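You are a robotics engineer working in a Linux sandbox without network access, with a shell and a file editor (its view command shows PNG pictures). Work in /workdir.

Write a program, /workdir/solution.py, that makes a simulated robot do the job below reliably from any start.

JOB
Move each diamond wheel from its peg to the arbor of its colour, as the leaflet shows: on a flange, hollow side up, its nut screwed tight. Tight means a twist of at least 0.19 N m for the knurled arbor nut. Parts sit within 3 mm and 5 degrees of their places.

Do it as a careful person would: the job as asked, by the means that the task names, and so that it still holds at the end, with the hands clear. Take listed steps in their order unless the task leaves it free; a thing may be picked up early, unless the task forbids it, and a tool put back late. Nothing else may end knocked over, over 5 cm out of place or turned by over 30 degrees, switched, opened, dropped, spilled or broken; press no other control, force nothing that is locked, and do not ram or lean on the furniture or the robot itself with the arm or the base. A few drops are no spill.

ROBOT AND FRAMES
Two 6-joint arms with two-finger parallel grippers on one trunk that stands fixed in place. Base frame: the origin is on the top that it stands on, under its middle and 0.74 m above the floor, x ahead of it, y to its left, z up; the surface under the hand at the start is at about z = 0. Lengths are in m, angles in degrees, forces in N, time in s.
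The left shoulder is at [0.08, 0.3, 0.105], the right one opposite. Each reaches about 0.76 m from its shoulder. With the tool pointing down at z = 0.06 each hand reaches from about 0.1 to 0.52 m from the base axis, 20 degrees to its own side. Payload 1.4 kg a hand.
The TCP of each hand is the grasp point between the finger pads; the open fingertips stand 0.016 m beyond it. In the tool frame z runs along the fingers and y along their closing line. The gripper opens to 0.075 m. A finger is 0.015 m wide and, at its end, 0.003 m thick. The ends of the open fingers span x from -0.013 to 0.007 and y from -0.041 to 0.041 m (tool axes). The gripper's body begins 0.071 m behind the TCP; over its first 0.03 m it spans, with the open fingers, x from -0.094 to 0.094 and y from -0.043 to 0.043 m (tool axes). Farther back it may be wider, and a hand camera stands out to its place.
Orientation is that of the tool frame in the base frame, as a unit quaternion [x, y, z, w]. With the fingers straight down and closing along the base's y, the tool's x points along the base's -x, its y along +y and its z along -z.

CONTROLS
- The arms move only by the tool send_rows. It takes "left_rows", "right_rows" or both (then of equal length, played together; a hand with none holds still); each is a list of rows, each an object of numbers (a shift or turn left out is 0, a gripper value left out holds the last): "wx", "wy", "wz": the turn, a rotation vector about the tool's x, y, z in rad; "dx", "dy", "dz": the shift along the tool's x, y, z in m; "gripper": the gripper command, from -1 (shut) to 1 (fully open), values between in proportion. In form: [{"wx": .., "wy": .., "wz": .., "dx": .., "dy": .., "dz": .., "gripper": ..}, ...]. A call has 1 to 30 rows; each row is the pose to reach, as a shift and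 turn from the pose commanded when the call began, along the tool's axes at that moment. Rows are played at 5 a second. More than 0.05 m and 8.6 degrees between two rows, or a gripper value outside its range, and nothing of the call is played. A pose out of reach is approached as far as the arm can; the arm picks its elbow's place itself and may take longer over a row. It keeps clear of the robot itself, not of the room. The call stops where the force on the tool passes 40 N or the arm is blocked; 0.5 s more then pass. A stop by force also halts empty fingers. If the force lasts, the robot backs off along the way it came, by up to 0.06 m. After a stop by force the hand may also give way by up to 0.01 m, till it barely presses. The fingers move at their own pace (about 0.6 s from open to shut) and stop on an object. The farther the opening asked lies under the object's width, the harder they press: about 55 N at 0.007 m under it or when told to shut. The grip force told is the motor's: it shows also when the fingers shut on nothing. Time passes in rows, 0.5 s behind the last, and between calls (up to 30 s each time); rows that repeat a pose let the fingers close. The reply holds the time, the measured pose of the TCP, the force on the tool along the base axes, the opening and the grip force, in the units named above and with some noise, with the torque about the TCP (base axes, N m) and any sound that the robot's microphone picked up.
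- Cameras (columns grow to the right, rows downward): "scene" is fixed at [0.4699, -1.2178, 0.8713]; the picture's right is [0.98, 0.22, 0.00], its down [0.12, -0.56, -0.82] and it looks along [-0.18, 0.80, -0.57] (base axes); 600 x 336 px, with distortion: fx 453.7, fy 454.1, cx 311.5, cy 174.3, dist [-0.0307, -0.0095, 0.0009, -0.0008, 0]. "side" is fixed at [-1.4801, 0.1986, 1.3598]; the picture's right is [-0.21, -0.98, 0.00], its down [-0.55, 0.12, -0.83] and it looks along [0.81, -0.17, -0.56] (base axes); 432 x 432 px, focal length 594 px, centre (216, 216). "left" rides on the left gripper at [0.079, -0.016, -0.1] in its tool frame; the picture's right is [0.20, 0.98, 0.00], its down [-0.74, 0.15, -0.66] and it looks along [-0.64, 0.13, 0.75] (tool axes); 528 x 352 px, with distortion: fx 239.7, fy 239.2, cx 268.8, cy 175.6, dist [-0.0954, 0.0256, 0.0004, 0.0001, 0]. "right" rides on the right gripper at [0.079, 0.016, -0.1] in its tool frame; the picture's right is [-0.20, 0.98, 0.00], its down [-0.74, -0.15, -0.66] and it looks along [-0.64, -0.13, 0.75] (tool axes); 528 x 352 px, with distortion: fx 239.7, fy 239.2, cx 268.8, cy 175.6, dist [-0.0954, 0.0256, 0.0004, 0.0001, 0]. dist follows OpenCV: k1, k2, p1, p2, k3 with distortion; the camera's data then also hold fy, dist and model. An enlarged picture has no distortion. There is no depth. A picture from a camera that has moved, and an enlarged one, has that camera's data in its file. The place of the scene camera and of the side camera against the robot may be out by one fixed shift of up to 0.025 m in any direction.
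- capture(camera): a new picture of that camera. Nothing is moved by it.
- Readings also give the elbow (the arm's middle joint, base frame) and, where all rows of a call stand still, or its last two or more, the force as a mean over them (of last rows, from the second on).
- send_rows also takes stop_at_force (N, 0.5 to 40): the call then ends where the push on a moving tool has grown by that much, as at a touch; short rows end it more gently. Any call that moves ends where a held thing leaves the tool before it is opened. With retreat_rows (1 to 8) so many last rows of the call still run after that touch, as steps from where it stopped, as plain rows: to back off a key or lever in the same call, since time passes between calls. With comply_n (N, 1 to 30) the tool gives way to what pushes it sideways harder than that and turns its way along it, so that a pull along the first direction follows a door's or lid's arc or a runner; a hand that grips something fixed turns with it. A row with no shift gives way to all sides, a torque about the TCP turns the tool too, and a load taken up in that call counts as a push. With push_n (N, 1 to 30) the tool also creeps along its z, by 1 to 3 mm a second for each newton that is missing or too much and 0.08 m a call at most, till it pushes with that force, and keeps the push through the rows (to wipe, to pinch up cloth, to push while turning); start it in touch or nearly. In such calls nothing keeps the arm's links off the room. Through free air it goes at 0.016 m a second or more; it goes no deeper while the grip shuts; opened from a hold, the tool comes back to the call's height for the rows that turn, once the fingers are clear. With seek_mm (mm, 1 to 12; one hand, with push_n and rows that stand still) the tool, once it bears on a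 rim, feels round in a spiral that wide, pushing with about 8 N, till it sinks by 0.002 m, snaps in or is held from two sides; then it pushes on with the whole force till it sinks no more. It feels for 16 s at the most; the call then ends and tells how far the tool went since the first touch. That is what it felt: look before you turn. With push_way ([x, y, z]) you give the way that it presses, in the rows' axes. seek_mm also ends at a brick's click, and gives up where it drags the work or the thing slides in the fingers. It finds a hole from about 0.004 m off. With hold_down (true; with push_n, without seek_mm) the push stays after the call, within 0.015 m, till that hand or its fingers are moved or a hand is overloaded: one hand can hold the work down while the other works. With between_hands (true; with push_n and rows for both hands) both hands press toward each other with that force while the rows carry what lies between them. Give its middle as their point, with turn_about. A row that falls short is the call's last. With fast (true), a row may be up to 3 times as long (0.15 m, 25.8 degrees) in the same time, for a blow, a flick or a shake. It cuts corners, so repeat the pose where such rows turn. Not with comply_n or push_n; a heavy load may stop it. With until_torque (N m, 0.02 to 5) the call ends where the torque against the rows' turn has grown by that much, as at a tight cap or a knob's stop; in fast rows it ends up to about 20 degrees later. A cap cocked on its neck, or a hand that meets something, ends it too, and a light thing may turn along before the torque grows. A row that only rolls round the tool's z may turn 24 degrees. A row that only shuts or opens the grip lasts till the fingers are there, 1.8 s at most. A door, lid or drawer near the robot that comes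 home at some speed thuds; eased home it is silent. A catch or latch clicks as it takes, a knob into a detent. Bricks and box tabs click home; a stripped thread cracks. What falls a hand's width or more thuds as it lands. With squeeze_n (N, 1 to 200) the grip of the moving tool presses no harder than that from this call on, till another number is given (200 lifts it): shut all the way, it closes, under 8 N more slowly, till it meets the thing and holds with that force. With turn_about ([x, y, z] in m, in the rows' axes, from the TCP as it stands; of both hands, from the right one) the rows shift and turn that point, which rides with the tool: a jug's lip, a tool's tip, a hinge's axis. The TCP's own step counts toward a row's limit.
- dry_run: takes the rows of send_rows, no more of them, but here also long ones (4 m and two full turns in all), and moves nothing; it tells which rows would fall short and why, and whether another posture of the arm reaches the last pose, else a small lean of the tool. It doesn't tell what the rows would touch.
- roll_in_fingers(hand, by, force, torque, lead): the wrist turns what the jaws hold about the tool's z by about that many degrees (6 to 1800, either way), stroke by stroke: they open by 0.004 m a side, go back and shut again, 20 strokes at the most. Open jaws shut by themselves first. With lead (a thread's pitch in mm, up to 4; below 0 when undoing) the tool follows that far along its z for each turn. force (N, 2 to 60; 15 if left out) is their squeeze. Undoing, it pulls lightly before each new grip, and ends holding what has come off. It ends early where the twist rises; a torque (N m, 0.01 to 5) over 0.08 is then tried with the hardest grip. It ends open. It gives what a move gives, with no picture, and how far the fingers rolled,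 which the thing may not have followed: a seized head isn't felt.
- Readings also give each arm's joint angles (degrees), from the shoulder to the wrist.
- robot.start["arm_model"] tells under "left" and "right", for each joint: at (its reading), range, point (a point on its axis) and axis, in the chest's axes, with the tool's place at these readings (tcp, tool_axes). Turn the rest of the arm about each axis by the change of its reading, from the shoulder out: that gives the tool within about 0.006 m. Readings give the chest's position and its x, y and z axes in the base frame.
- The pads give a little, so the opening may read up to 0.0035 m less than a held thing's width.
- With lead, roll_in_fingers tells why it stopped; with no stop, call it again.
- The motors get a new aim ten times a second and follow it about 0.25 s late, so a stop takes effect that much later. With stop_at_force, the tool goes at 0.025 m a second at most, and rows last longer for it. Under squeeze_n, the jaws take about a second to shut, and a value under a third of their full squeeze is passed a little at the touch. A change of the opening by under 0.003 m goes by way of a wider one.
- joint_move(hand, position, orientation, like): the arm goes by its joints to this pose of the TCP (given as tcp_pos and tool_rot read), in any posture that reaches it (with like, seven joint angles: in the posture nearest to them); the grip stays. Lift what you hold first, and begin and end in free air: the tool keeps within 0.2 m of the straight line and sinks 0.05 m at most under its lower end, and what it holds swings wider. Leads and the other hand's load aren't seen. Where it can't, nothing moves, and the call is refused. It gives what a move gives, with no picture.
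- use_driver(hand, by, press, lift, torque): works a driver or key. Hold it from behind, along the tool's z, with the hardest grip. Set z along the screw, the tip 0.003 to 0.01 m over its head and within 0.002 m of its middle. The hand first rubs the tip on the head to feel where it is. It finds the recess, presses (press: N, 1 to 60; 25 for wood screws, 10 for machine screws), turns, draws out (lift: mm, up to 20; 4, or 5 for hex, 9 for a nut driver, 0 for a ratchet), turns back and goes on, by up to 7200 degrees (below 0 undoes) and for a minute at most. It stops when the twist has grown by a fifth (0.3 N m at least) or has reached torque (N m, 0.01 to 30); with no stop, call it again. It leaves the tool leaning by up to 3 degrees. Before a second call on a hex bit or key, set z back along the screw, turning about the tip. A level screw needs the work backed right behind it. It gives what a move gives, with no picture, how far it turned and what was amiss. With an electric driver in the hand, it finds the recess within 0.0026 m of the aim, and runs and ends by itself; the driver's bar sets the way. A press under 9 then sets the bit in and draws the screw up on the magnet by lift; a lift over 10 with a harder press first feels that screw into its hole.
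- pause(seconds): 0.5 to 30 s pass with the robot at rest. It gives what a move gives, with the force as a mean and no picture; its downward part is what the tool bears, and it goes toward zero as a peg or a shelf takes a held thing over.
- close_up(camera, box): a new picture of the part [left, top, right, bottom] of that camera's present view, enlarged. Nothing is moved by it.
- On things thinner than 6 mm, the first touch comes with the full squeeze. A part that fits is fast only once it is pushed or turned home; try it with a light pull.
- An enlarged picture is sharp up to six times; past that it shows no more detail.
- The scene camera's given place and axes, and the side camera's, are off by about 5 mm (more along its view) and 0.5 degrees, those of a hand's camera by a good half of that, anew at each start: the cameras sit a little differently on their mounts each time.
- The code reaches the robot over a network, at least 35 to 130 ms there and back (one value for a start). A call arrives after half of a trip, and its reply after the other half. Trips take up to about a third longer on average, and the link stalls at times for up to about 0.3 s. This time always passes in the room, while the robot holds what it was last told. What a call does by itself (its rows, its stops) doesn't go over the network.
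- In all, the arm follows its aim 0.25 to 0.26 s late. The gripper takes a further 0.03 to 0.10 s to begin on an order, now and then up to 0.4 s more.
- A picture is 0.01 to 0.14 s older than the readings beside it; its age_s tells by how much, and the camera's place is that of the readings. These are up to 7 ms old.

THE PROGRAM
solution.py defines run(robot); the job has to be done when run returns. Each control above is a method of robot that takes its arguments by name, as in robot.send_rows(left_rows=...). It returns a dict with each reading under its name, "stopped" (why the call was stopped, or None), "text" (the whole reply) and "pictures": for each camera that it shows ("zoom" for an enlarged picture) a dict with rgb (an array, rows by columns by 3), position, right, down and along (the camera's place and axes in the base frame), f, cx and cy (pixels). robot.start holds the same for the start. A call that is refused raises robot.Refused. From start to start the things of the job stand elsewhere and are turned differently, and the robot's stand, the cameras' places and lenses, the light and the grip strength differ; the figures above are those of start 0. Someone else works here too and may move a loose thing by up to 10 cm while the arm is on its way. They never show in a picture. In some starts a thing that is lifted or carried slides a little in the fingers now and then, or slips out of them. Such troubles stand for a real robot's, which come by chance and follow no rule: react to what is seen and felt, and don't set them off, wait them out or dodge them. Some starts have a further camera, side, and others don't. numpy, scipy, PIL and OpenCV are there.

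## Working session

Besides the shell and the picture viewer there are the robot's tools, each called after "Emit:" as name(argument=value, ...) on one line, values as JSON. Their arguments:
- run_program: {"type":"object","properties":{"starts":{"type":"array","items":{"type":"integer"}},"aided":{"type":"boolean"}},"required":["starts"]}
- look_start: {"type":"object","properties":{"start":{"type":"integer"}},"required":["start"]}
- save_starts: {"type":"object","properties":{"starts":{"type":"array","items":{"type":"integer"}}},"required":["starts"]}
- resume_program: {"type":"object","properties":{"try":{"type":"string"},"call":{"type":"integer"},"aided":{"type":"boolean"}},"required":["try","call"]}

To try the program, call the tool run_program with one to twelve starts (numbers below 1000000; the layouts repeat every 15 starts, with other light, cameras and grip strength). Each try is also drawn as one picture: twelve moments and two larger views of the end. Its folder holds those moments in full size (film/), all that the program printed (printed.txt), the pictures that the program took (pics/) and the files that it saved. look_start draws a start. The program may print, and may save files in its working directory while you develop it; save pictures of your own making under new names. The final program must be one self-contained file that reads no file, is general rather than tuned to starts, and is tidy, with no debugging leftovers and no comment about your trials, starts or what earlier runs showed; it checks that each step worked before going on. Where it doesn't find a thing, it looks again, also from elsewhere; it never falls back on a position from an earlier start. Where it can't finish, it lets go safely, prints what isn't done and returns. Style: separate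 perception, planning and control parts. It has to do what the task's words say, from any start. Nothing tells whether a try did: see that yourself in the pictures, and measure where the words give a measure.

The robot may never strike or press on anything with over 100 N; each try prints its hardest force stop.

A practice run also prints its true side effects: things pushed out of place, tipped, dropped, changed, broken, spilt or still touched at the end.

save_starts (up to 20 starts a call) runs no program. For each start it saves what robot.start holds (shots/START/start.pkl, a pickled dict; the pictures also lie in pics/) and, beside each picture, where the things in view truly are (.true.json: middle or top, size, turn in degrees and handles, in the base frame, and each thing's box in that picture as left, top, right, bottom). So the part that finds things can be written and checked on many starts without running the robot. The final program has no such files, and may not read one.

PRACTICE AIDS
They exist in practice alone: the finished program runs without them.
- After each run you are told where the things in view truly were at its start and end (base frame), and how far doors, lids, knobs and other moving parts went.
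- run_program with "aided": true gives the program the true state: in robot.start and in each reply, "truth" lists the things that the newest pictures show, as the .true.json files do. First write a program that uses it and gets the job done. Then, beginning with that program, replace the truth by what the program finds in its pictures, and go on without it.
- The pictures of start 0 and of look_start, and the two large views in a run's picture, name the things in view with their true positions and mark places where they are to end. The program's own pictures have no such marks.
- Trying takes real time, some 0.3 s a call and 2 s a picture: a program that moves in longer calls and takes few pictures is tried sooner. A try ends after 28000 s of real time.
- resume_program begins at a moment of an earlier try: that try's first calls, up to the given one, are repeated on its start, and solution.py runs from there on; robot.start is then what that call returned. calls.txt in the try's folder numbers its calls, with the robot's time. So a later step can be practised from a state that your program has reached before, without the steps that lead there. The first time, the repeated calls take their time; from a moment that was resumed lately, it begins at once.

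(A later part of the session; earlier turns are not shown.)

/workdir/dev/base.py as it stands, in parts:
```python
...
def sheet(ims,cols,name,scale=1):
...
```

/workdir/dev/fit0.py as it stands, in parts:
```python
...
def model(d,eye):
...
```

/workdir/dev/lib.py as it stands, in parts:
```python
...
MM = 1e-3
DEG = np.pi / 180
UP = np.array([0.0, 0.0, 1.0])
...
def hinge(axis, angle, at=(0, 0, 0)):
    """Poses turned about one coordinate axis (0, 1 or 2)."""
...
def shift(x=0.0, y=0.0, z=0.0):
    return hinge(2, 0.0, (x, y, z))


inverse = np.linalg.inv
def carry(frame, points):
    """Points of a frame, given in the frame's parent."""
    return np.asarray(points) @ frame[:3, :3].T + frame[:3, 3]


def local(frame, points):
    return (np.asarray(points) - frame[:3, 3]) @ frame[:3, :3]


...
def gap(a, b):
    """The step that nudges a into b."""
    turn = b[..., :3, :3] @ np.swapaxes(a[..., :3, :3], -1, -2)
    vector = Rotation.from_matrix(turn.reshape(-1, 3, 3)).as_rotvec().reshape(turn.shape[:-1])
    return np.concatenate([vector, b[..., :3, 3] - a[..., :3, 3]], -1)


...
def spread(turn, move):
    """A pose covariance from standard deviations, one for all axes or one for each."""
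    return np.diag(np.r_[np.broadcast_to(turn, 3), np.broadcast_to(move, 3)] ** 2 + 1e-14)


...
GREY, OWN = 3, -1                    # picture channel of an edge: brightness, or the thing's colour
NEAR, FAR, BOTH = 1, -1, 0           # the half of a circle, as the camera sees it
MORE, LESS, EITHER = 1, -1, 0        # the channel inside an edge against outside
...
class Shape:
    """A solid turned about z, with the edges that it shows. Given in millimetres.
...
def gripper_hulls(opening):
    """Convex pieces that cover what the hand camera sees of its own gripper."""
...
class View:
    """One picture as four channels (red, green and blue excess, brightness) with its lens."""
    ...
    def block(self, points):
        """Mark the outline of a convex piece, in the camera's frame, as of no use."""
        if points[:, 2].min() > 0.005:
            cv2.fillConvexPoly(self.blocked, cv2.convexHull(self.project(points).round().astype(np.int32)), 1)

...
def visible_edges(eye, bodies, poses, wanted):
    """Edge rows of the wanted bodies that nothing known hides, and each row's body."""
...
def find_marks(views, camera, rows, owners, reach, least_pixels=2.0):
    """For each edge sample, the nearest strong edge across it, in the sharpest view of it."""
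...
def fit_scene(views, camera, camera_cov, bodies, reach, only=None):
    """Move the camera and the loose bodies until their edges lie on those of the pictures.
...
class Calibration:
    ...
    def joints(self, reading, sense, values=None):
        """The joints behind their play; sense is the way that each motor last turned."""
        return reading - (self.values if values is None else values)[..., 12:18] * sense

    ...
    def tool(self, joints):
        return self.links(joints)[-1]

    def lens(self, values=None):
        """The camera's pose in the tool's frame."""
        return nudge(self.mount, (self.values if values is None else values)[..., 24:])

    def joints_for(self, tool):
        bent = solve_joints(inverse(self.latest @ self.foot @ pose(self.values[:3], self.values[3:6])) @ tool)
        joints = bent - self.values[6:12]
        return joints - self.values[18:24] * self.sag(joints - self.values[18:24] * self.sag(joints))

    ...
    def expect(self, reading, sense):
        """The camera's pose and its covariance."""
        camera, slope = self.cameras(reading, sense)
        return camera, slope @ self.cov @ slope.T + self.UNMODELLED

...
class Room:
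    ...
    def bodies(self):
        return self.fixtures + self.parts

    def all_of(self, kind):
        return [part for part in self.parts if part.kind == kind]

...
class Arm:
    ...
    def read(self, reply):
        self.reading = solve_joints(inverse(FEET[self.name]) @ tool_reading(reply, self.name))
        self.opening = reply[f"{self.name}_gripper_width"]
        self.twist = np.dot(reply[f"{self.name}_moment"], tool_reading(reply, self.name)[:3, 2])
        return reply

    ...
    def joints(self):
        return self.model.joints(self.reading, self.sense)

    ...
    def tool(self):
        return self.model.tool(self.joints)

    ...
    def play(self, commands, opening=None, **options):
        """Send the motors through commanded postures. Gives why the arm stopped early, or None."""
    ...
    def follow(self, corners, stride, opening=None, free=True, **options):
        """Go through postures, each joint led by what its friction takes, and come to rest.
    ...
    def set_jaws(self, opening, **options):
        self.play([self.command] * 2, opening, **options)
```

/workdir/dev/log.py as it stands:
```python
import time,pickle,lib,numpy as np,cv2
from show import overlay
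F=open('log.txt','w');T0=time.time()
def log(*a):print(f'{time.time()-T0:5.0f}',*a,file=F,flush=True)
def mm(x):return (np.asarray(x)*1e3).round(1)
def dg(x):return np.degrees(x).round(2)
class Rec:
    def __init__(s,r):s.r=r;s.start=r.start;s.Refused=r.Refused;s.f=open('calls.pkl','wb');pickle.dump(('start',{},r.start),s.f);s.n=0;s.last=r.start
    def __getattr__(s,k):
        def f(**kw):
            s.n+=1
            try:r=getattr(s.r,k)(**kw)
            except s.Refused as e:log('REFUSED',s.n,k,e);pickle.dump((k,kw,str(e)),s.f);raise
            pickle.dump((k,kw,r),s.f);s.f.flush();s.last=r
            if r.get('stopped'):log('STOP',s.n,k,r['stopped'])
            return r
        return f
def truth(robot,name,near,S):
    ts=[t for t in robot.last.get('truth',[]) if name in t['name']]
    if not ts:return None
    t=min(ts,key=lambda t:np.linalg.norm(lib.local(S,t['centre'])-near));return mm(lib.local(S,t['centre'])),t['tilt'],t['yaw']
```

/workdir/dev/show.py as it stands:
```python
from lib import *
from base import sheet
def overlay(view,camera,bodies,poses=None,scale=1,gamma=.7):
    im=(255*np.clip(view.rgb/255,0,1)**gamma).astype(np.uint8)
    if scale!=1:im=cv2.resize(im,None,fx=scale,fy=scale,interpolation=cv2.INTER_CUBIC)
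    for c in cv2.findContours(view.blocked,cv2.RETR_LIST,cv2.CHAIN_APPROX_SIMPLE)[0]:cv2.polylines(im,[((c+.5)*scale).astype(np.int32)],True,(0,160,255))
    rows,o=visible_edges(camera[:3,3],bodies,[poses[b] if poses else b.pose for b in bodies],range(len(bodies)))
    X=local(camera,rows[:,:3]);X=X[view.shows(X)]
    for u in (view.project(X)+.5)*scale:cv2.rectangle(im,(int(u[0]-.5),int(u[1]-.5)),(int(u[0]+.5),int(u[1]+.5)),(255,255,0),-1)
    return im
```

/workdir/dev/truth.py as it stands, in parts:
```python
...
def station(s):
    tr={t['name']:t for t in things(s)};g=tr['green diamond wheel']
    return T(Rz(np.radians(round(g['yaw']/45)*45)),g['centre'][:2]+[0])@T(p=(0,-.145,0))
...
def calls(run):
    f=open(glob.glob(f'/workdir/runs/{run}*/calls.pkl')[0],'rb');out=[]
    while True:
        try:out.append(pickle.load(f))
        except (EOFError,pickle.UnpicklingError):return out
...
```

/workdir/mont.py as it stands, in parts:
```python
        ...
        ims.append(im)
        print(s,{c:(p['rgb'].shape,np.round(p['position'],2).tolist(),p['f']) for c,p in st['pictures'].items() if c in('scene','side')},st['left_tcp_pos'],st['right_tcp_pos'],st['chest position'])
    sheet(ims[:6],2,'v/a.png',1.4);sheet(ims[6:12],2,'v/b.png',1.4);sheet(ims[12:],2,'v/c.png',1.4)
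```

```bash
cd /workdir; cat $(ls -d runs/*|tail -1)/log.txt | sed 's/  */ /g; s/array//g; s/\[ /[/g' | grep -v '  *look'
```

```text
 2 mv 2 [19.54 -20.53 16.04 -10.72 1.15 -0.92] err [-0.29 0.65 -0.46 0.49 -0.42 -0.09] [0.5 0. -1.3]
 7 mv 6 [-4.71 9.34 0.46 -10.49 10.42 50.09] err [0.36 0.03 0.96 -0.01 0.1 -0.08] [-3.8 -2.8 -4.8]
 13 mv 10 [19.74 -5.07 -0.96 5.01 -22.1 -99.99] err [0.02 -0.08 0.08 -0.05 0.24 0.12] [0.5 -0.3 0.1]
 16 flange 13 0.0005846735142682814 0.0 [22.38 -9.65 130.71 56.68 1.2 3.89] [28.01 18.68 88.48 70.41 1.23 2.01]
 21 mv 14 [-12.64 -19.58 40.64 -8.26 13.01 53.8 ] err [0.09 -0.11 -0.01 0.18 0.21 0.31] [-0.1 -0.6 0.5]
 22 measure 0.7508297488655219 [-25.6 -140.2 5.7] (([-26.2, -140. , 7. ]), 0, -172.0)
 24 mv 17 [0.4 2.84 4.79 -7.27 0.15 0.32] err [-0.1 -0.04 -0.12 0.03 -0.19 -0.27] [0.2 0.6 0.5]
 26 mv 18 [0. 0.89 0. 0. 0. 0. ] err [0.18 0.12 0.01 -0.04 0.12 0.19] [-0.3 0.1 -0.4]
 27 shut 0.0481 [0.2 -1.1 -0. ] (([-27.6, -140. , 7. ]), 0, -172.0)
 30 mv 20 [0.01 -2.84 -5.41 8.25 -0. 0.01] err [-0.04 -0.23 0.28 -0.4 0.03 -0.04] [0.3 0.2 -0.7]
 37 mv 21 [5.5 27.8 -41.87 12.93 -0.19 -2.07] err [0.32 -0.03 0.3 -0.55 0.04 0.36] [-1.5 1.5 -1.3]
 39 load 23 0.7376773271064158 [-0.65 -0.28 -0. ] [-1.1 -0.3 -0.6] [-1.8 2.8 86.5] 0.92 (([-2.1, 2.9, 86. ]), 1, -165.0)
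 42 mv 24 [-0.18 0.44 1.26 -0.88 0.44 -0.18] err [0.06 0.09 0.13 -0.38 -0.09 0.06] [-0.3 1.1 -1.2]
 44 load 26 0.7412554716984487 [-0.7 -0.47 -0. ] [-1.2 -0.4 -0.5] [1.4 1.8 77.4] 0.6 (([1.4, 2.2, 77. ]), 1, -165.0)
 46 mv 27 [0. 0. 0. 0.43 -0.25 0. ] err [-0.14 -0. 0.08 -0.43 0.1 -0.14] [1.5 1. -0.6]
 47 mv 28 [0. 0. 0. 0.35 -0.38 0. ] err [-0.06 0.01 -0.08 0. 0.26 -0.05] [1.2 -0. 0.2]
 50 mv 29 [0. 0. 0. 0. -0.37 0. ] err [-0.07 0.04 -0.02 0.06 -0.24 0.05] [-0.4 -0. -0.1]
 50 trimmed 29 [-0.3 0.6 3.4]
 52 mv 30 [0. 1.93 0. 0. 0. 0. ] err [-0.03 0.18 0.1 -0.23 0.3 -0.02] [1.1 0.1 -1.5]
 52 entered 30 [0.6 -0.4 -8. ] (([-0.7, 0. , 66. ]), 2, -165.0) [-0.2, 0.1, -1.0]
 55 mv 31 [0.55 -0.54 7.36 -8.68 0.83 0.57] err [-0.09 0.4 -0.26 0.21 -0.02 -0.12] [0.5 -0. -0.9]
 55 down 31 [0.5 -0.1 0. ] (([-0. , -0.7, 35. ]), 0, -165.0) [2.3, 1.2, -0.3]
 59 mv 33 [-0.01 -1.76 -9.57 11.33 0. -0.01] err [-0.22 0.39 -0.76 0.71 -0.01 -0.1 ] [1.3 0. 1.3]
 61 check 0.7938621307882227 [-0.2 -0.5 35. ] (([-0. , -0.7, 35. ]), 0, -165.0)
 62 wheel 35 0.7606217524675727 10.0 [21.92 50.69 39.7 80.03 -5.75 -41.28] [33.88 7.89 98.87 60.98 0.57 0.32]
 65 mv 36 [-6.21 30.89 -47.37 7.73 -7.56 -43.83] err [-0.1 -0.2 -0.59 0.32 0.25 -0.08] [1.7 -0.1 4.1]
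 67 measure 0.8342439636201511 [128.8 144.5 38. ] (([128.7, 145. , 38. ]), 0, -44.0)
 69 mv 39 [0.45 -1.92 11.2 -8.95 -0.28 0.35] err [0.05 0.37 0.29 -0.35 0.12 0.08] [-0.1 0. -4.1]
 70 mv 40 [0. -0.27 0. 0. 0. 0. ] err [-0.01 0.35 -0.2 0.13 -0. -0.01] [0.1 -0.1 -1.8]
 71 mv 41 [0. -0.23 0. 0. 0. 0. ] err [0.01 0.01 0.39 -0.3 0.1 0.01] [0.1 -0.3 -1.8]
 73 mv 42 [0. -0.22 0. 0. 0. 0. ] err [0.01 0.21 -0.12 0.03 -0.12 0.12] [-0.4 0.3 -1.2]
 74 shut 0.0082 [1. -0. -1.2] (([128.7, 146.4, 39. ]), 2, -40.0)
 76 mv 44 [-0. 2.14 -11.27 9.12 -0. -0. ] err [0.03 -0.14 0.14 0.38 0.2 0.15] [-0.5 -2. 0.6]
 80 mv 45 [11.6 -42.96 59.46 -19.6 5.83 41.15] err [0.03 -1.29 0.17 -0. -0.12 -0.1 ] [-0.6 -0.9 5.7]
 82 load 47 0.8032507724243464 [1.21 -0.25 -0.21] [-1.8 -0.1 -1.6] [1.2 1.1 101.8] 1.81 (([0.7, 1.5, 102. ]), 1, -70.0)
 85 mv 48 [-0.5 1.25 1.98 -1.81 -1.23 -0.29] err [-0.13 0.03 0.16 -0.19 -0.36 0.14] [-0.4 0.1 -0.8]
 87 load 50 0.7665561628457112 [1.33 -0.04 -0.23] [-1.8 -0.1 -1.5] [-1.8 0.3 84.7] 0.25 (([-2.1, 0. , 85. ]), 1, -70.0)
 89 mv 51 [0. 0. 0. 0. 0.56 0. ] err [0.09 -0.01 0.06 -0.06 -0.28 0.05] [-1.3 0.2 -0.2]
 92 mv 52 [0. 0. 0. 0. 0.43 0. ] err [0.07 0.04 -0.1 0.11 0.16 0.01] [0.1 -0. 0.2]
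 92 trimmed 52 [0.1 -0.2 4.2]
 94 mv 53 [0. 1.95 0. 0. 0. 0. ] err [0.12 0.14 0.08 -0.28 -0.08 0.05] [-0.8 0.9 -1.1]
 94 entered 53 [-0.9 -0.2 -6.9] (([0.7, 0. , 74. ]), 3, -70.0) [1.8, -0.1, -1.3]
 96 mv 54 [-0.5 -1.43 5.54 -6.2 -0.65 -0.41] err [0.13 -0.01 -0.23 0.32 -0.09 -0.42] [-0.7 -0. 1. ]
 96 down 54 [-0.7 0.3 2. ] (([-0.7, 0. , 58. ]), 1, -70.0) [3.8, 1.6, 0.7]
 100 mv 56 [-0. -0.95 -7.6 8.56 -0. -0. ] err [0. -0.46 0.73 0.08 0.02 0.03] [-0.7 -3.6 -0.9]
 101 check 0.7688846352374081 [-0.6 -0.8 56.2] (([-0. , -0.7, 56. ]), 0, -70.0)
 101 nut 58 0.00010771558206975268 0.0 [-10.85 31.3 76.38 70.02 1.13 0.48] [27.98 18.72 83.74 75.29 1.16 1.82]
 106 mv 59 [-44.03 24.16 -23.3 8.53 2.21 1. ] err [-0.28 -0.27 0.51 -0.4 0.56 0.17] [1.4 -3. -0.5]
 107 measure 0.7507619184822761 [209.4 -98.8 24.3] (([210.7, -96.8, 22. ]), 0, -38.0)
 109 mv 62 [0.54 1.04 5.03 -5.74 -0.36 -0.11] err [0. -0.34 -0.49 0.42 -0.05 -0.33] [0.9 0.5 4.2]
 111 mv 63 [0. 1.01 0. 0. 0. 0. ] err [-0. -0.11 0.1 0.03 0.09 0.01] [-0.2 -0.5 0.4]
 112 shut 0.037 [-0. -0.6 0.4] (([210. , -96.1, 22. ]), 0, -38.0)
 115 mv 65 [-0. -0.9 -5.92 6.81 0. -0. ] err [-0.14 0.58 1.24 -0.99 -0.04 -0.02] [-1. -1.6 -8.7]
 122 mv 66 [38.68 -13.61 6.93 5.12 -0.3 1.6 ] err [0.17 0.72 0.5 -0.56 -0.35 0.11] [-1.8 1.1 -6. ]
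 123 load 68 0.6338351377258066 [0.18 -3.64 0.01] [-3.6 -0.4 1.4] [-0.7 3.2 94.2] 3.2 (([-0.7, 2.9, 94. ]), 1, -1.0)
 126 mv 69 [-0.11 2.66 -2.98 3.56 0.28 -0.12] err [-0.02 0.27 0.21 -0.46 0.21 -0.05] [1.1 0.8 -2.6]
 128 load 71 0.6559502065374391 [0.23 -3.64 0.01] [-3.7 -0.4 1.5] [1.3 1.9 91.3] 0.49 (([1.4, 2.2, 91. ]), 3, -1.0)
 130 mv 72 [0. 0. 0. 0.42 -0.24 0. ] err [0.09 0.09 -0.12 -0.17 0.18 -0.05] [0.4 1.1 -0.2]
 132 mv 73 [0. 0. 0. 0.28 0. 0. ] err [0. -0.14 0.21 -0.09 0.05 0.01] [-0. -0.5 -0.1]
 132 trimmed 73 [0.2 -0.3 2.8]
 134 mv 74 [0. 1.92 0. 0. 0. 0. ] err [0.09 -1.05 -0.3 0.26 0.01 -0.01] [-0.4 0.2 6.7]
 134 entered 74 [-0.2 -0.4 -0.5] (([0.7, -1.4, 89. ]), 4, -1.0) [-4.2, -2.9, -0.3]
 134 state at 74
 136 mv 75 [-0.24 -0.98 3.97 -4.06 -0.42 -0.26] err [0.12 -0.85 -1.68 1.67 0.34 0.12] [0.2 0.2 11.8]
 136 pressed 75 q5 1.57 [0.6 0.7 65.8] (([0.7, -1.4, 89. ]), 3, -1.0) tw 0.04 w 0.037 51.9 [0.8, 0.5, 4.4] [-0.05 0.6 1.17 -1.2 -0.26 -0.16] []
 141 mv 76 [-10.03 -10.25 16.23 -8.16 -3.84 79.97] err [0.2 0.12 -0.47 -0. 0.15 -0.87] [0.1 1.4 1.2]
 141 turned 76 q5 80.67 [0.4 1.6 55.2] (([-0. , -0.7, 77. ]), 0, -90.0) tw -0.12 w 0.0369 51.3 [1.5, -0.6, 0.2] [-0.06 -0.37 -0.04 0.47 -0. 0.84] []
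 147 mv 79 [17.26 -1.7 1.19 0.18 3.36 -162.05] err [0.01 -0.26 -0.17 0.08 0.2 0.24] [0.5 0.2 2.2]
 147 back 79 q5 -80.65 [0.7 0.4 59.2] (([-0. , -0.7, 77. ]), 0, -90.0) tw -0.0 w 0.054 0.0 [-0.8, 0.0, -0.4] [-0.04 0.01 -0.34 0.46 -0.09 -0.28] []
 149 check 0.6169451375606136 [0.8 -0.5 77.8]
 151 mv 82 [0. 0.66 0. -0.39 0. 0. ] err [-0.17 0.05 -0.05 0.35 0.01 -0.01] [0.7 -1.5 -0. ]
 152 mv 83 [0. 0. 0. -0.33 -0.54 0. ] err [0.04 -0.1 0.13 -0.18 0.21 -0.12] [0.4 0.2 0.1]
 155 shut 85 q5 -80.64 [0.6 -0.8 56.1] (([-0. , -0.7, 77. ]), 0, -90.0) tw -0.06 w 0.0374 14.2 [-0.7, -1.5, 0.7] [-0.01 -0.16 -0.46 0.27 -0.15 -0.11] []
 159 mv 86 [-3.84 7.87 -9.39 1.24 0.19 55.62] err [0.05 -0.04 -0.23 0.55 0.12 -0.9 ] [0.4 -1. 1.5]
 159 turned 86 q5 -25.92 [0.5 -1.2 55.5] (([-0. , -0.7, 76. ]), 0, -149.0) tw -0.12 w 0.0374 14.3 [-0.6, 0.3, 0.2] [0.01 -0.14 -0.27 -0.11 -0.26 0.79] []
 164 mv 87 [-7.16 0.51 -0.34 -0.41 -0.1 53.79] err [-0.02 -0.16 -0.08 0.2 -0.21 -0.96] [-0.1 -0.8 1.3]
 164 turned 87 q5 26.91 [-0.2 -0.7 55.3] (([-0. , -0.7, 76. ]), 0, 151.0) tw -0.08 w 0.0374 13.3 [-0.4, -0.2, 0.2] [0.08 -0.04 -0.38 0.26 0.13 0.85] []
 169 mv 88 [-4.62 -7.34 9.65 -2.22 0.23 56.32] err [0.08 -0. -0.31 0.22 0.25 -0.62] [0.3 -0.2 1.2]
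 169 turned 88 q5 82.6 [0.5 -0.2 55.2] (([-0. , -0.7, 76. ]), 0, 90.0) tw -0.0 w 0.0372 13.4 [-1.3, -1.5, 1.2] [0.03 -0.2 -0.15 0.3 -0.4 0.51] []
 175 mv 91 [15.78 -1.13 1.02 0.04 -0.2 -163.53] err [-0.15 0.14 -0.32 0.29 -0.12 0.06] [0.5 0. 0.6]
 175 back 91 q5 -80.87 [0.4 -0. 56.8] (([-0. , -0.7, 76. ]), 0, 90.0) tw -0.02 w 0.0543 0.0 [0.7, 0.2, -0.5] [0.1 -0.34 -0.14 0.24 0.1 -0.16] []
 178 check 0.5811289290231849 [1.6 -0.8 77.9]
 181 shut 95 q5 -80.91 [1.1 -0.5 56.9] (([-0. , -0.7, 76. ]), 0, 90.0) tw 0.08 w 0.0374 15.5 [-0.5, 0.0, -0.1] [0.3 -0.28 -0.18 0.17 0.21 -0.12] []
 185 mv 96 [-3.72 7.94 -9.11 0.97 0.26 55.88] err [0.16 -0.17 -0.36 0.62 0.23 -0.59] [-0. -0.7 2.7]
 185 turned 96 q5 -25.61 [0.1 -0.8 56. ] (([-0. , -0.7, 76. ]), 0, 31.0) tw -0.06 w 0.0374 14.6 [1.5, 0.5, -0.5] [-0.07 -0.09 0.02 -0.3 -0.29 0.45] []
 189 mv 97 [-7.28 0.64 -0.21 -0.48 -0.21 53.47] err [0.12 -0.5 0.1 0.07 0.09 -0.59] [-0.3 -0.8 2.3]
 189 turned 97 q5 27.27 [-0.2 -0.6 55.5] (([-0. , -0.7, 75. ]), 0, -30.0) tw -0.07 w 0.0372 15.0 [0.2, 0.3, 0.3] [-0.03 0.25 -0.4 0.29 -0.08 0.45] []
 193 mv 98 [-4.77 -6.99 9.45 -2.07 -0.07 55.94] err [0.16 -0.5 0. -0.15 -0.04 -1.04] [-0.9 0.1 2.6]
 193 turned 98 q5 82.17 [-0.7 0.6 55.8] (([-0. , -0.7, 75. ]), 0, -89.0) tw -0.14 w 0.0372 15.4 [0.9, -1.2, 0.8] [-0.02 0.23 -0.3 0.57 0.05 0.9 ] []
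 200 mv 101 [15.81 -0.65 0.69 0.37 0.02 -163.31] err [-0.04 0.01 -0.16 0.21 0.07 -0.15] [0.4 -0.1 0.7]
 200 back 101 q5 -81.08 [0.4 -0.1 56.2] (([-0. , -0.7, 75. ]), 0, -89.0) tw -0.02 w 0.0543 0.0 [0.5, -0.2, 0.5] [0.01 -0.28 -0.14 0.21 -0.07 0.04] []
 202 check 0.6169979133135071 [1.8 -0.9 77.4]
 205 shut 105 q5 -81.12 [1.4 -0.7 55.8] (([-0. , -0.7, 75. ]), 0, -89.0) tw 0.04 w 0.0374 15.5 [1.4, 0.3, 0.1] [0.15 -0.24 -0.24 0.27 -0.06 0.08] []
 209 mv 106 [-3.89 8.12 -9.46 1.25 -0.08 56.09] err [0.11 -0.04 -0.45 0.81 0.08 -1.11] [0.1 -0.9 2.5]
 209 turned 106 q5 -26.14 [0.1 -1.1 55. ] (([-0. , -0.7, 75. ]), 0, -148.0) tw -0.09 w 0.0374 14.9 [-0.1, -0.6, -1.0] [-0.02 -0.22 0.19 -0.56 -0.06 1.02] []
 213 mv 107 [-7.23 0.51 -0.11 -0.67 -0.07 53.99] err [-0.05 -0.36 -0.01 0.19 -0.1 -0.73] [0.2 -1. 2.1]
 213 turned 107 q5 27.13 [0.1 -0.9 54.6] (([-0. , -0.7, 75. ]), 0, 151.0) tw -0.04 w 0.0374 14.8 [0.1, 1.0, -0.9] [0.15 0.08 -0.21 0.1 0.19 0.63] []
 217 mv 108 [-4.6 -7.12 9.55 -2.19 0.11 56.08] err [0.24 -0.38 -0.12 -0.01 0.31 -0.78] [-0.3 0. 2.2]
 217 turned 108 q5 82.42 [0. 0.2 54.7] (([-0. , -0.7, 74. ]), 0, 91.0) tw -0.05 w 0.0372 15.2 [-3.1, -0.8, -1.0] [-0.09 0.11 -0.1 0.35 -0.38 0.69] []
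 217 state at 108
```

```bash
cd /workdir; cp solution.py dev/exp1.py; cat > solution.py <<'EOF'
import sys;sys.path.insert(0,'/workdir/dev')
from lib import *
from log import *
import truth as TR
def run(robot):
    robot=Rec(robot);S=TR.station(13);np.set_printoptions(suppress=True,linewidth=200)
    room,arm,up,hold,z=pickle.load(open('/workdir/runs/010_start13/state2.pkl','rb'));arm.robot=robot;mouth=hold[:3,3];arbor=room.arbors[1]
    def info(t):log(t,robot.n,'q5',dg(arm.joints[5]),mm(carry(arm.tool,mouth)-arbor.at),truth(robot,'nut',UP*.07,S),truth(robot,'wheel',UP*.07,S)[2],'tw',round(arm.twist,2),robot.last['right_grasp_force'],dg(arm.command-arm.reading),[l for l in robot.last['text'].split('\n') if not l.startswith(('left','right','chest','time'))])
    def arc(a,b,z0,z1):return arm.model.joints_for(np.array([shift(z=z-up[2,3])@up@hinge(2,-t*DEG)@inverse(hold) for t,z in zip(np.linspace(a,b,20),np.linspace(z0,z1,20))]))
    for i in range(6):
        arm.set_jaws(.054);arm.follow(arc(90,-90,z+.002,z+.002),.035);arm.set_jaws(0,squeeze_n=8);arm.set_jaws(0);info('shut');y0=truth(robot,'nut',UP*.07,S)[2]
        for a in range(-90,90,30):arm.follow(arc(a,a+30,z,z),.03,free=False);info('turned')
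        z=max(z-.00075,.05)
        if abs((truth(robot,'nut',UP*.07,S)[2]-y0)%360-180)>10:break
    last=90
    for sq in(15,30,200):
        arm.set_jaws(.054);arm.follow(arc(last,-15,z+.001,z+.001),.035);arm.set_jaws(0,squeeze_n=sq);arm.set_jaws(0);info('shut')
        for a in range(-15,15,3):arm.play(list(arc(a,a+3,z,z)[[9,19,19,19]]));info('t')
        last=15
EOF
```

```text
(no output)
```

Emit:
resume_program(try="010_start13", call=108, aided=true)

```text
start 13: the program ran to its end; ended at 344 s after 75 calls; force stops 0; side effects: wm nut0 is still touched; picture: runs/011_start13/film.png
truly, at the start (base frame, m): backing flange middle [0.15, 0.049, 0.007], turned -106.0 degrees; green diamond wheel middle [0.449, -0.053, 0.038], turned -45.0 degrees; backing flange middle [0.229, -0.236, 0.007], turned -172.0 degrees; red diamond wheel middle [0.54, -0.144, 0.038], turned -44.0 degrees; backing flange middle [0.264, 0.127, 0.007], turned -139.0 degrees; blue diamond wheel middle [0.357, 0.039, 0.038], turned -45.0 degrees; knurled arbor nut middle [0.427, -0.373, 0.022], turned -38.0 degrees; knurled arbor nut middle [0.518, -0.365, 0.022], turned -60.0 degrees; knurled arbor nut middle [0.634, -0.28, 0.022], turned 27.0 degrees; clamp disc middle [0.679, -0.445, 0.013], turned -5.0 degrees; wheel magazine leaflet middle [0.572, 0.087, 0.133], turned -43.0 degrees; grinding segment middle [0.73, -0.578, 0.049], turned 45.0 degrees; grinding segment middle [0.758, -0.55, 0.049], turned 45.0 degrees
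truly, at the end (base frame, m): backing flange middle [0.15, 0.049, 0.007], turned -106.0 degrees; green diamond wheel middle [0.449, -0.053, 0.038], turned -45.0 degrees; backing flange middle [0.346, -0.156, 0.035], turned -165.0 degrees; red diamond wheel middle [0.346, -0.156, 0.056], turned -70.0 degrees; backing flange middle [0.264, 0.127, 0.007], turned -139.0 degrees; blue diamond wheel middle [0.357, 0.039, 0.038], turned -45.0 degrees; knurled arbor nut middle [0.346, -0.156, 0.072], turned -23.0 degrees; knurled arbor nut middle [0.518, -0.365, 0.022], turned -60.0 degrees; knurled arbor nut middle [0.634, -0.28, 0.022], turned 27.0 degrees; wheel magazine leaflet middle [0.572, 0.087, 0.133], turned -43.0 degrees; clamp disc middle [0.679, -0.445, 0.013], turned -5.0 degrees
```

```bash
cd /workdir; cat $(ls -d runs/*|tail -1)/log.txt | sed 's/  */ /g; s/array//g; s/\[ /[/g' | grep -v '  *look'
```

```text
 178 shut 5 q5 -80.73 [0.5 -0.7 54.3] (([-0. , -0.7, 74. ]), 0, 91.0) -70.0 tw 0.02 11.5 [0.05 -0.15 -0.26 0.29 -0. -0.26] []
 182 turned 6 q5 -53.09 [0.4 -0.3 53.8] (([-0. , -0.7, 74. ]), 0, 62.0) -70.0 tw -0.07 11.3 [0.11 -0.07 0.01 -0.26 0.04 0.69] []
 186 turned 7 q5 -25.75 [0.7 -0.5 53.4] (([-0. , -0.7, 74. ]), 0, 32.0) -70.0 tw -0.03 10.8 [0.02 -0.01 -0.18 -0. -0.19 0.58] []
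 190 turned 8 q5 0.67 [-0.1 -0.1 53.5] (([-0. , -0.7, 74. ]), 0, 1.0) -70.0 tw -0.05 11.2 [0.03 -0.27 0.11 -0.2 0.06 0.63] []
 194 turned 9 q5 26.98 [0.6 0. 53.3] (([-0. , -0.7, 74. ]), 0, -29.0) -70.0 tw -0.04 10.8 [0.07 -0.04 -0.06 0.19 -0.1 0.72] []
 198 turned 10 q5 54.2 [0.7 -0.1 53. ] (([-0. , -0.7, 74. ]), 0, -59.0) -70.0 tw -0.02 10.5 [0.12 -0.1 -0.06 0.26 -0.02 0.52] []
 201 turned 11 q5 82.71 [0.6 -0. 53.1] (([-0. , -0.7, 74. ]), 0, -89.0) -70.0 tw -0.04 10.0 [0.04 0.14 -0.29 0.49 -0.22 0.35] []
 212 shut 16 q5 -81.07 [0.4 -1. 51.7] (([-0. , -0.7, 74. ]), 0, -89.0) -70.0 tw -0.04 10.4 [0.05 0.01 -0.8 0.75 -0.01 0.03] []
 215 turned 17 q5 -53.04 [0.6 -0.4 51.5] (([-0. , -0.7, 73. ]), 0, -118.0) -70.0 tw -0.04 10.7 [-0.12 -0.19 -0.33 0.05 -0.35 0.64] []
 219 turned 18 q5 -25.66 [-0. -0.8 51.4] (([-0. , -0.7, 73. ]), 0, -149.0) -70.0 tw -0.05 10.4 [-0.09 -0.35 -0.13 -0.15 -0.19 0.47] []
 222 turned 19 q5 0.8 [0.4 -0.5 51.3] (([-0. , -0.7, 73. ]), 0, -179.0) -70.0 tw -0.08 10.4 [0.12 -0.05 -0.56 0.38 0.03 0.48] []
 227 turned 20 q5 26.85 [0.3 -0.7 51.1] (([-0. , -0.7, 73. ]), 0, 151.0) -70.0 tw -0.07 10.1 [0.08 -0.33 -0.16 0.13 0.02 0.85] []
 231 turned 21 q5 53.93 [0.3 -0.2 50.9] (([-0. , -0.7, 73. ]), 0, 121.0) -70.0 tw -0.09 10.4 [-0.1 -0.22 -0.27 0.47 -0.3 0.78] []
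 234 turned 22 q5 82.34 [0.1 0.2 51.2] (([-0. , -0.7, 73. ]), 0, 91.0) -70.0 tw -0.06 10.1 [-0.02 -0.12 -0.33 0.58 -0.18 0.71] []
 243 shut 27 q5 -81.03 [0.7 -0.5 52.7] (([-0. , -0.7, 73. ]), 0, 91.0) -70.0 tw -0.01 10.8 [0.09 -0.27 -0.14 0.13 0.01 -0.03] []
 247 turned 28 q5 -52.84 [1.2 -0.6 52.3] (([-0. , -0.7, 73. ]), 0, 61.0) -70.0 tw -0.04 10.7 [0.11 -0.31 0.22 -0.48 -0.26 0.46] []
 251 turned 29 q5 -25.78 [0.6 -1.2 52.1] (([-0. , -0.7, 73. ]), 0, 31.0) -70.0 tw -0.06 10.7 [0.04 -0.12 -0.06 -0.3 -0.2 0.62] []
 255 turned 30 q5 0.62 [-0.7 -1. 51.5] (([-0. , -0.7, 72. ]), 0, 1.0) -70.0 tw -0.15 10.6 [-0.15 -0.37 0.05 -0.38 -0.11 0.69] []
 258 turned 31 q5 26.32 [0.7 -0.3 51.4] (([-0. , -0.7, 72. ]), 0, -16.0) -70.0 tw -0.18 10.7 [0.05 -0.15 -0.07 0.15 0.01 1.4 ] []
 261 turned 32 q5 53.65 [0. -0.2 50.6] (([-0. , -0.7, 72. ]), 0, -16.0) -70.0 tw -0.15 7.5 [-0.05 -0.32 -0.03 0.24 -0.1 1.09] []
 264 turned 33 q5 81.28 [-2.9 0.5 50.4] (([-0. , -0.7, 72. ]), 0, -17.0) -70.0 tw -0.26 10.2 [-0.17 -0.23 -0.28 0.55 0.4 1.79] []
 269 shut 37 q5 -11.7 [-0.6 -2.7 50.9] (([-0. , -0.7, 72. ]), 0, -17.0) -70.0 tw 0.06 15.1 [0.09 -0.11 -0.42 -0.13 0.01 -0.15] []
 270 t 38 q5 -11.38 [0.8 -2.9 50.8] (([-0. , -0.7, 72. ]), 0, -17.0) -70.0 tw -0.3 15.3 [-0.04 0.24 -0.2 -0.45 0. 2.29] []
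 271 t 39 q5 -8.45 [0.8 -3. 50.7] (([-0. , -0.7, 72. ]), 0, -17.0) -70.0 tw -0.26 14.3 [-0.19 0.27 -0.27 -0.35 -0.29 2. ] []
 273 t 40 q5 -6.19 [0.9 -2.6 50.6] (([-0. , -0.7, 72. ]), 0, -17.0) -70.0 tw -0.3 13.2 [-0.28 0.39 -0.41 -0.12 -0.36 2.38] []
 274 t 41 q5 -4.41 [0.6 -2.7 50.5] (([-0. , -0.7, 72. ]), 0, -17.0) -70.0 tw -0.42 14.1 [-0.39 0.44 -0.5 -0.09 -0.27 3.24] []
 275 t 42 q5 -1.72 [0.6 -2.7 50.6] (([-0. , -0.7, 72. ]), 0, -20.0) -70.0 tw -0.43 14.0 [-0.35 0.54 -0.59 0.03 -0.23 3.19] []
 277 t 43 q5 0.67 [0.8 -2.6 50.4] (([-0. , -0.7, 72. ]), 0, -22.0) -70.0 tw -0.45 14.1 [-0.39 0.46 -0.52 0.02 -0.26 3.43] []
 278 t 44 q5 3.13 [0.6 -2.7 50.5] (([-0. , -0.7, 72. ]), 0, -23.0) -70.0 tw -0.5 14.9 [-0.38 0.47 -0.5 -0. -0.19 3.6 ] []
 279 t 45 q5 6.05 [0.5 -2.8 50.6] (([-0. , -0.7, 72. ]), 0, -23.0) -70.0 tw -0.41 15.6 [-0.38 0.44 -0.45 -0.05 -0.23 3.31] []
 280 t 46 q5 9.14 [0.5 -2.6 50.6] (([-0. , -0.7, 72. ]), 0, -23.0) -70.0 tw -0.41 15.9 [-0.36 0.35 -0.32 -0.11 -0.28 2.85] []
 282 t 47 q5 11.86 [0.6 -2.2 50.9] (([-0. , -0.7, 72. ]), 0, -23.0) -70.0 tw -0.35 15.9 [-0.32 0.37 -0.27 -0.06 -0.25 2.77] []
 286 shut 51 q5 -11.93 [0.8 -0.2 48.5] (([-0. , -0.7, 72. ]), 0, -23.0) -70.0 tw 0.04 30.2 [0.2 -0.28 -0.78 0.69 0.01 0.05] []
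 287 t 52 q5 -11.7 [1.2 -0.6 48.2] (([-0. , -0.7, 72. ]), 0, -23.0) -70.0 tw -0.36 30.2 [-0.13 -0.06 -0.35 0.25 0.08 2.61] []
 289 t 53 q5 -10.6 [1.5 -0.5 48.2] (([-0. , -0.7, 72. ]), 0, -23.0) -70.0 tw -0.55 30.3 [-0.46 0.03 -0.47 0.35 -0.18 4.16] []
 290 t 54 q5 -7.59 [1.3 -1.1 48.1] (([-0. , -0.7, 72. ]), 0, -23.0) -70.0 tw -0.53 29.9 [-0.46 0.22 -0.72 0.5 -0.25 3.79] []
 291 t 55 q5 -3.8 [1.2 -1.4 48.2] (([-0. , -0.7, 72. ]), 0, -23.0) -70.0 tw -0.33 29.0 [-0.27 0.2 -0.67 0.46 -0.19 2.63] []
 293 t 56 q5 -1.55 [1.4 -0.8 48.2] (([-0. , -0.7, 72. ]), 0, -23.0) -70.0 tw -0.41 28.1 [-0.39 0.27 -0.72 0.65 -0.28 3.01] []
 294 t 57 q5 0.12 [1.6 -0.4 48.5] (([-0. , -0.7, 72. ]), 0, -23.0) -70.0 tw -0.59 28.5 [-0.54 0.26 -0.63 0.66 -0.34 3.98] []
 296 t 58 q5 1.7 [1.7 0.1 48.5] (([-0. , -0.7, 72. ]), 0, -23.0) -70.0 tw -0.73 28.1 [-0.73 0.23 -0.59 0.75 -0.4 5.03] []
 297 t 59 q5 4.02 [1.8 -0.3 48.6] (([-0. , -0.7, 72. ]), 0, -23.0) -70.0 tw -0.82 29.7 [-0.84 0.2 -0.53 0.66 -0.55 5.34] []
 299 t 60 q5 7.65 [1.9 0.1 48.4] (([-0. , -0.7, 72. ]), 0, -23.0) -70.0 tw -0.64 30.9 [-0.63 0.23 -0.57 0.81 -0.43 4.35] []
 300 t 61 q5 10.73 [2. 0.3 48.6] (([-0. , -0.7, 72. ]), 0, -23.0) -70.0 tw -0.57 30.0 [-0.59 0.12 -0.39 0.71 -0.49 3.9 ] []
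 304 shut 65 q5 -11.74 [-0.3 -0.5 51.3] (([-0. , -0.7, 72. ]), 0, -23.0) -70.0 tw -0.03 51.4 [-0.24 -0.21 -0.57 0.31 -0.44 -0.11] []
 305 t 66 q5 -11.69 [1.3 -0.3 51.3] (([-0. , -0.7, 72. ]), 0, -23.0) -70.0 tw -0.38 52.4 [-0.36 0.13 0.12 -0.23 -0.3 2.6 ] []
 306 t 67 q5 -11.54 [1.6 -0.5 51.3] (([-0. , -0.7, 72. ]), 0, -23.0) -70.0 tw -0.77 52.4 [-0.65 0.26 -0.06 -0.18 -0.3 5.09] []
 307 t 68 q5 -9.43 [1.5 -1. 51.3] (([-0. , -0.7, 72. ]), 0, -23.0) -70.0 tw -0.83 51.5 [-0.81 0.3 -0.12 -0.21 -0.45 5.62] []
 308 t 69 q5 -5.81 [1.6 -0.9 51.3] (([-0. , -0.7, 72. ]), 0, -23.0) -70.0 tw -0.67 51.0 [-0.66 0.42 -0.25 0.01 -0.44 4.64] []
 309 t 70 q5 -2.4 [1.5 -0. 51.3] (([-0. , -0.7, 72. ]), 0, -23.0) -70.0 tw -0.55 50.3 [-0.63 0.52 -0.32 0.31 -0.46 3.86] []
 310 t 71 q5 -1.08 [1.5 0. 51.2] (([-0. , -0.7, 72. ]), 0, -23.0) -70.0 tw -0.77 50.5 [-0.76 0.51 -0.32 0.34 -0.37 5.17] []
 311 t 72 q5 0.4 [1.9 0.5 51.2] (([-0. , -0.7, 72. ]), 0, -23.0) -70.0 tw -0.92 49.2 [-0.85 0.5 -0.28 0.43 -0.32 6.33] []
 312 t 73 q5 1.93 [2. 1. 51.2] (([-0. , -0.7, 72. ]), 0, -23.0) -70.0 tw -1.17 50.4 [-0.97 0.47 -0.21 0.52 -0.27 7.43] []
 313 t 74 q5 3.9 [2.2 1.4 51.2] (([-0. , -0.7, 72. ]), 0, -23.0) -70.0 tw -1.26 51.3 [-1.2 0.48 -0.19 0.67 -0.49 8.1 ] []
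 313 t 75 q5 8.72 [2.3 1.2 51.2] (([-0. , -0.7, 72. ]), 0, -23.0) -70.0 tw -0.93 51.8 [-0.78 0.36 -0.06 0.55 -0.34 5.91] []
```

```bash
cd /workdir; cat > t2.py <<'EOF'
import sys;sys.path.insert(0,'dev')
from truth import *
from show import *
C=calls('010');ims=[]
for n in (61,68,71,81,93,103):
    p=C[n][2]['pictures']['zoom'];ims.append((255*np.clip(p['rgb']/150,0,1)**.6).astype(np.uint8))
sheet(ims,3,'v/a.png')
EOF
python t2.py
```

```text
(no output)
```

View /workdir/v/a.png

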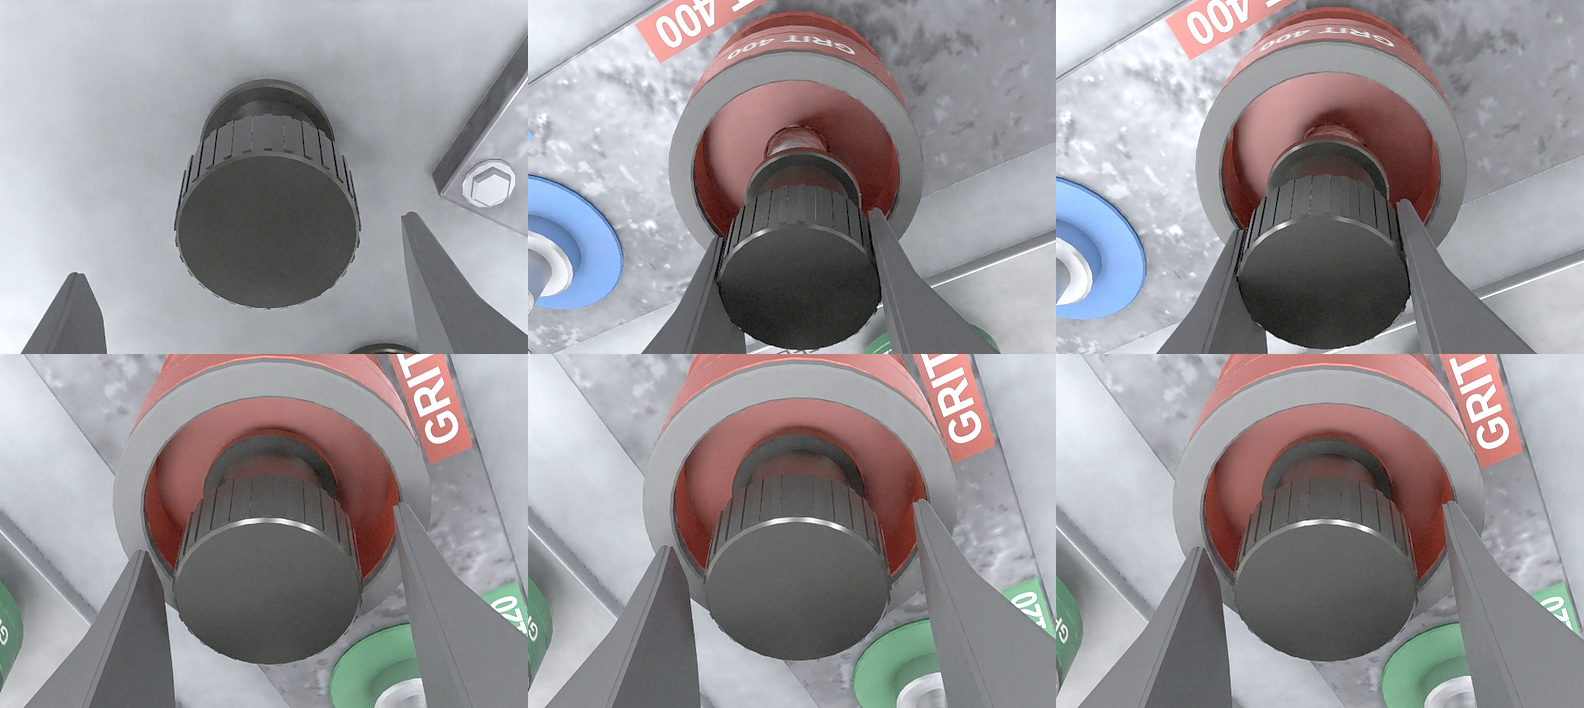

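```bash
cd /workdir; cat > t2.py <<'EOF'
import sys;sys.path.insert(0,'dev')
from truth import *
from show import *
import lib
C=calls('010');room,arm,up,hold,z=pickle.load(open('/workdir/runs/010_start13/state2.pkl','rb'));ims=[]
nut=[p for p in room.all_of('nut') if p.seat][0]
new=Shape(tubes=[(0, 16, 0, 3), (0, 13, 3, 26), (0, 19, 26, 43.6)],
    rings=[(19, 43.3, FAR, GREY, EITHER), (18.2, 44, NEAR, GREY, EITHER), (19.3, 26.3, NEAR, GREY, EITHER),
           (16, 0.2, NEAR, GREY, LESS), (16, 2.7, FAR, GREY, LESS)],
    walls=[(19.3, 27, 42, GREY, LESS), (13, 4, 25, GREY, LESS)])
for n,z in ((81,54.55),(93,53.8),(103,53.05),(68,None),(71,None),(61,0)):
    r=[c[2] for c in C[:n] if 'right_tcp_pos' in c[2]][-1];arm.read(r);V=[View(C[n-1][2]['pictures']['right'])];V.append(View(C[n][2]['pictures']['zoom'],V[0].balance))
    for v in V:
        for h in gripper_hulls(arm.opening):v.block(local(arm.model.lens(),h))
    cam,cov=arm.model.expect(arm.reading,arm.sense*0);nut.shape=new
    nut.pose=shift(z=z*MM) if z else (arm.tool@hold if z is None else shift(.2107,-.0968))
    f=fit_scene(V,cam,4*cov,room.bodies(),3*MM,[b for b in room.bodies() if b.kind in('arbor','wheel','plate')]);cam=f.camera
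    for b in f.covs:b.pose=f.poses[b]
    p0=nut.pose if z is not None else cam@inverse(arm.model.lens())@hold
    nut.pose=p0;nut.cov=spread(4*DEG,4*MM);g=fit_scene(V,cam,spread(0,0),room.bodies(),4*MM,[nut]);print(n,'free',(gap(p0,g.poses[nut])/([DEG]*3+[MM]*3)).round(1),round(g.support[nut],2),(carry(g.poses[nut],UP*.022)/MM).round(1),end=' | ')
    if not z:
        nut.cov=spread(0,4*MM);nut.pose=fit_scene(V,cam,spread(0,0),room.bodies(),4*MM,[nut]).poses[nut]
    ims.append(overlay(V[1],cam,[nut],None,2,.45)[100:700,250:850])
    for kw in [dict(rings=[x]) for x in new.rings]+[dict(walls=[x]) for x in new.walls]:
        nut.shape=Shape(new.tubes/MM,**kw);B=room.bodies();m=find_marks(V,cam,*visible_edges(cam[:3,3],B,[b.pose for b in B],[B.index(nut)]),1.5*MM);k=m.strength>.3
        print(f'{np.median(m.offset[k])/MM:.2f}({k.sum()}/{len(k)})' if k.any() else '-',end=' ')
    print()
sheet(ims,3,'v/a.png')
EOF
python t2.py
```

```text
81 free [ 0.2 -0.9  0.   1.5 -0.3  1.3] 0.58 [ 1.1 -0.4 77.8] | 0.15(27/27) 0.00(18/19) -0.29(15/20) 0.47(13/18) 1.07(2/4) -0.74(9/10) - 
93 free [ 0.6  0.3 -0.   1.8 -0.6  2.3] 0.58 [ 2.  -0.8 78.1] | 0.25(26/26) 0.02(20/20) -0.38(12/20) 0.55(15/19) 1.14(2/3) -0.77(8/10) - 
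103 free [ 0.6  0.4 -0.   1.7 -0.4  2.2] 0.59 [ 1.9 -0.6 77.2] | 0.22(26/26) 0.03(20/20) -0.24(14/20) 0.68(17/19) 1.09(2/3) -0.70(9/10) - 
68 free [ 2.1 -0.4 -0.   1.1  3.6 -2.3] 0.73 [-0.4  3.9 93.4] | 0.07(15/15) 0.06(12/14) -0.49(16/16) -0.03(17/19) 0.20(4/4) - - 
71 free [ 2.4 -1.7  0.1  1.4  3.5 -2.3] 0.77 [ 1.5  2.3 90.9] | 0.01(15/15) 0.06(13/14) -0.50(16/16) 0.09(19/19) 0.21(4/4) - - 
61 free [ 0.   1.   0.  -1.2 -1.3  1.4] 0.77 [209.9 -98.1  23.4] | -0.03(26/26) -0.01(19/19) -0.52(19/19) 0.54(18/18) 0.92(2/2) -0.01(10/10) - 
```

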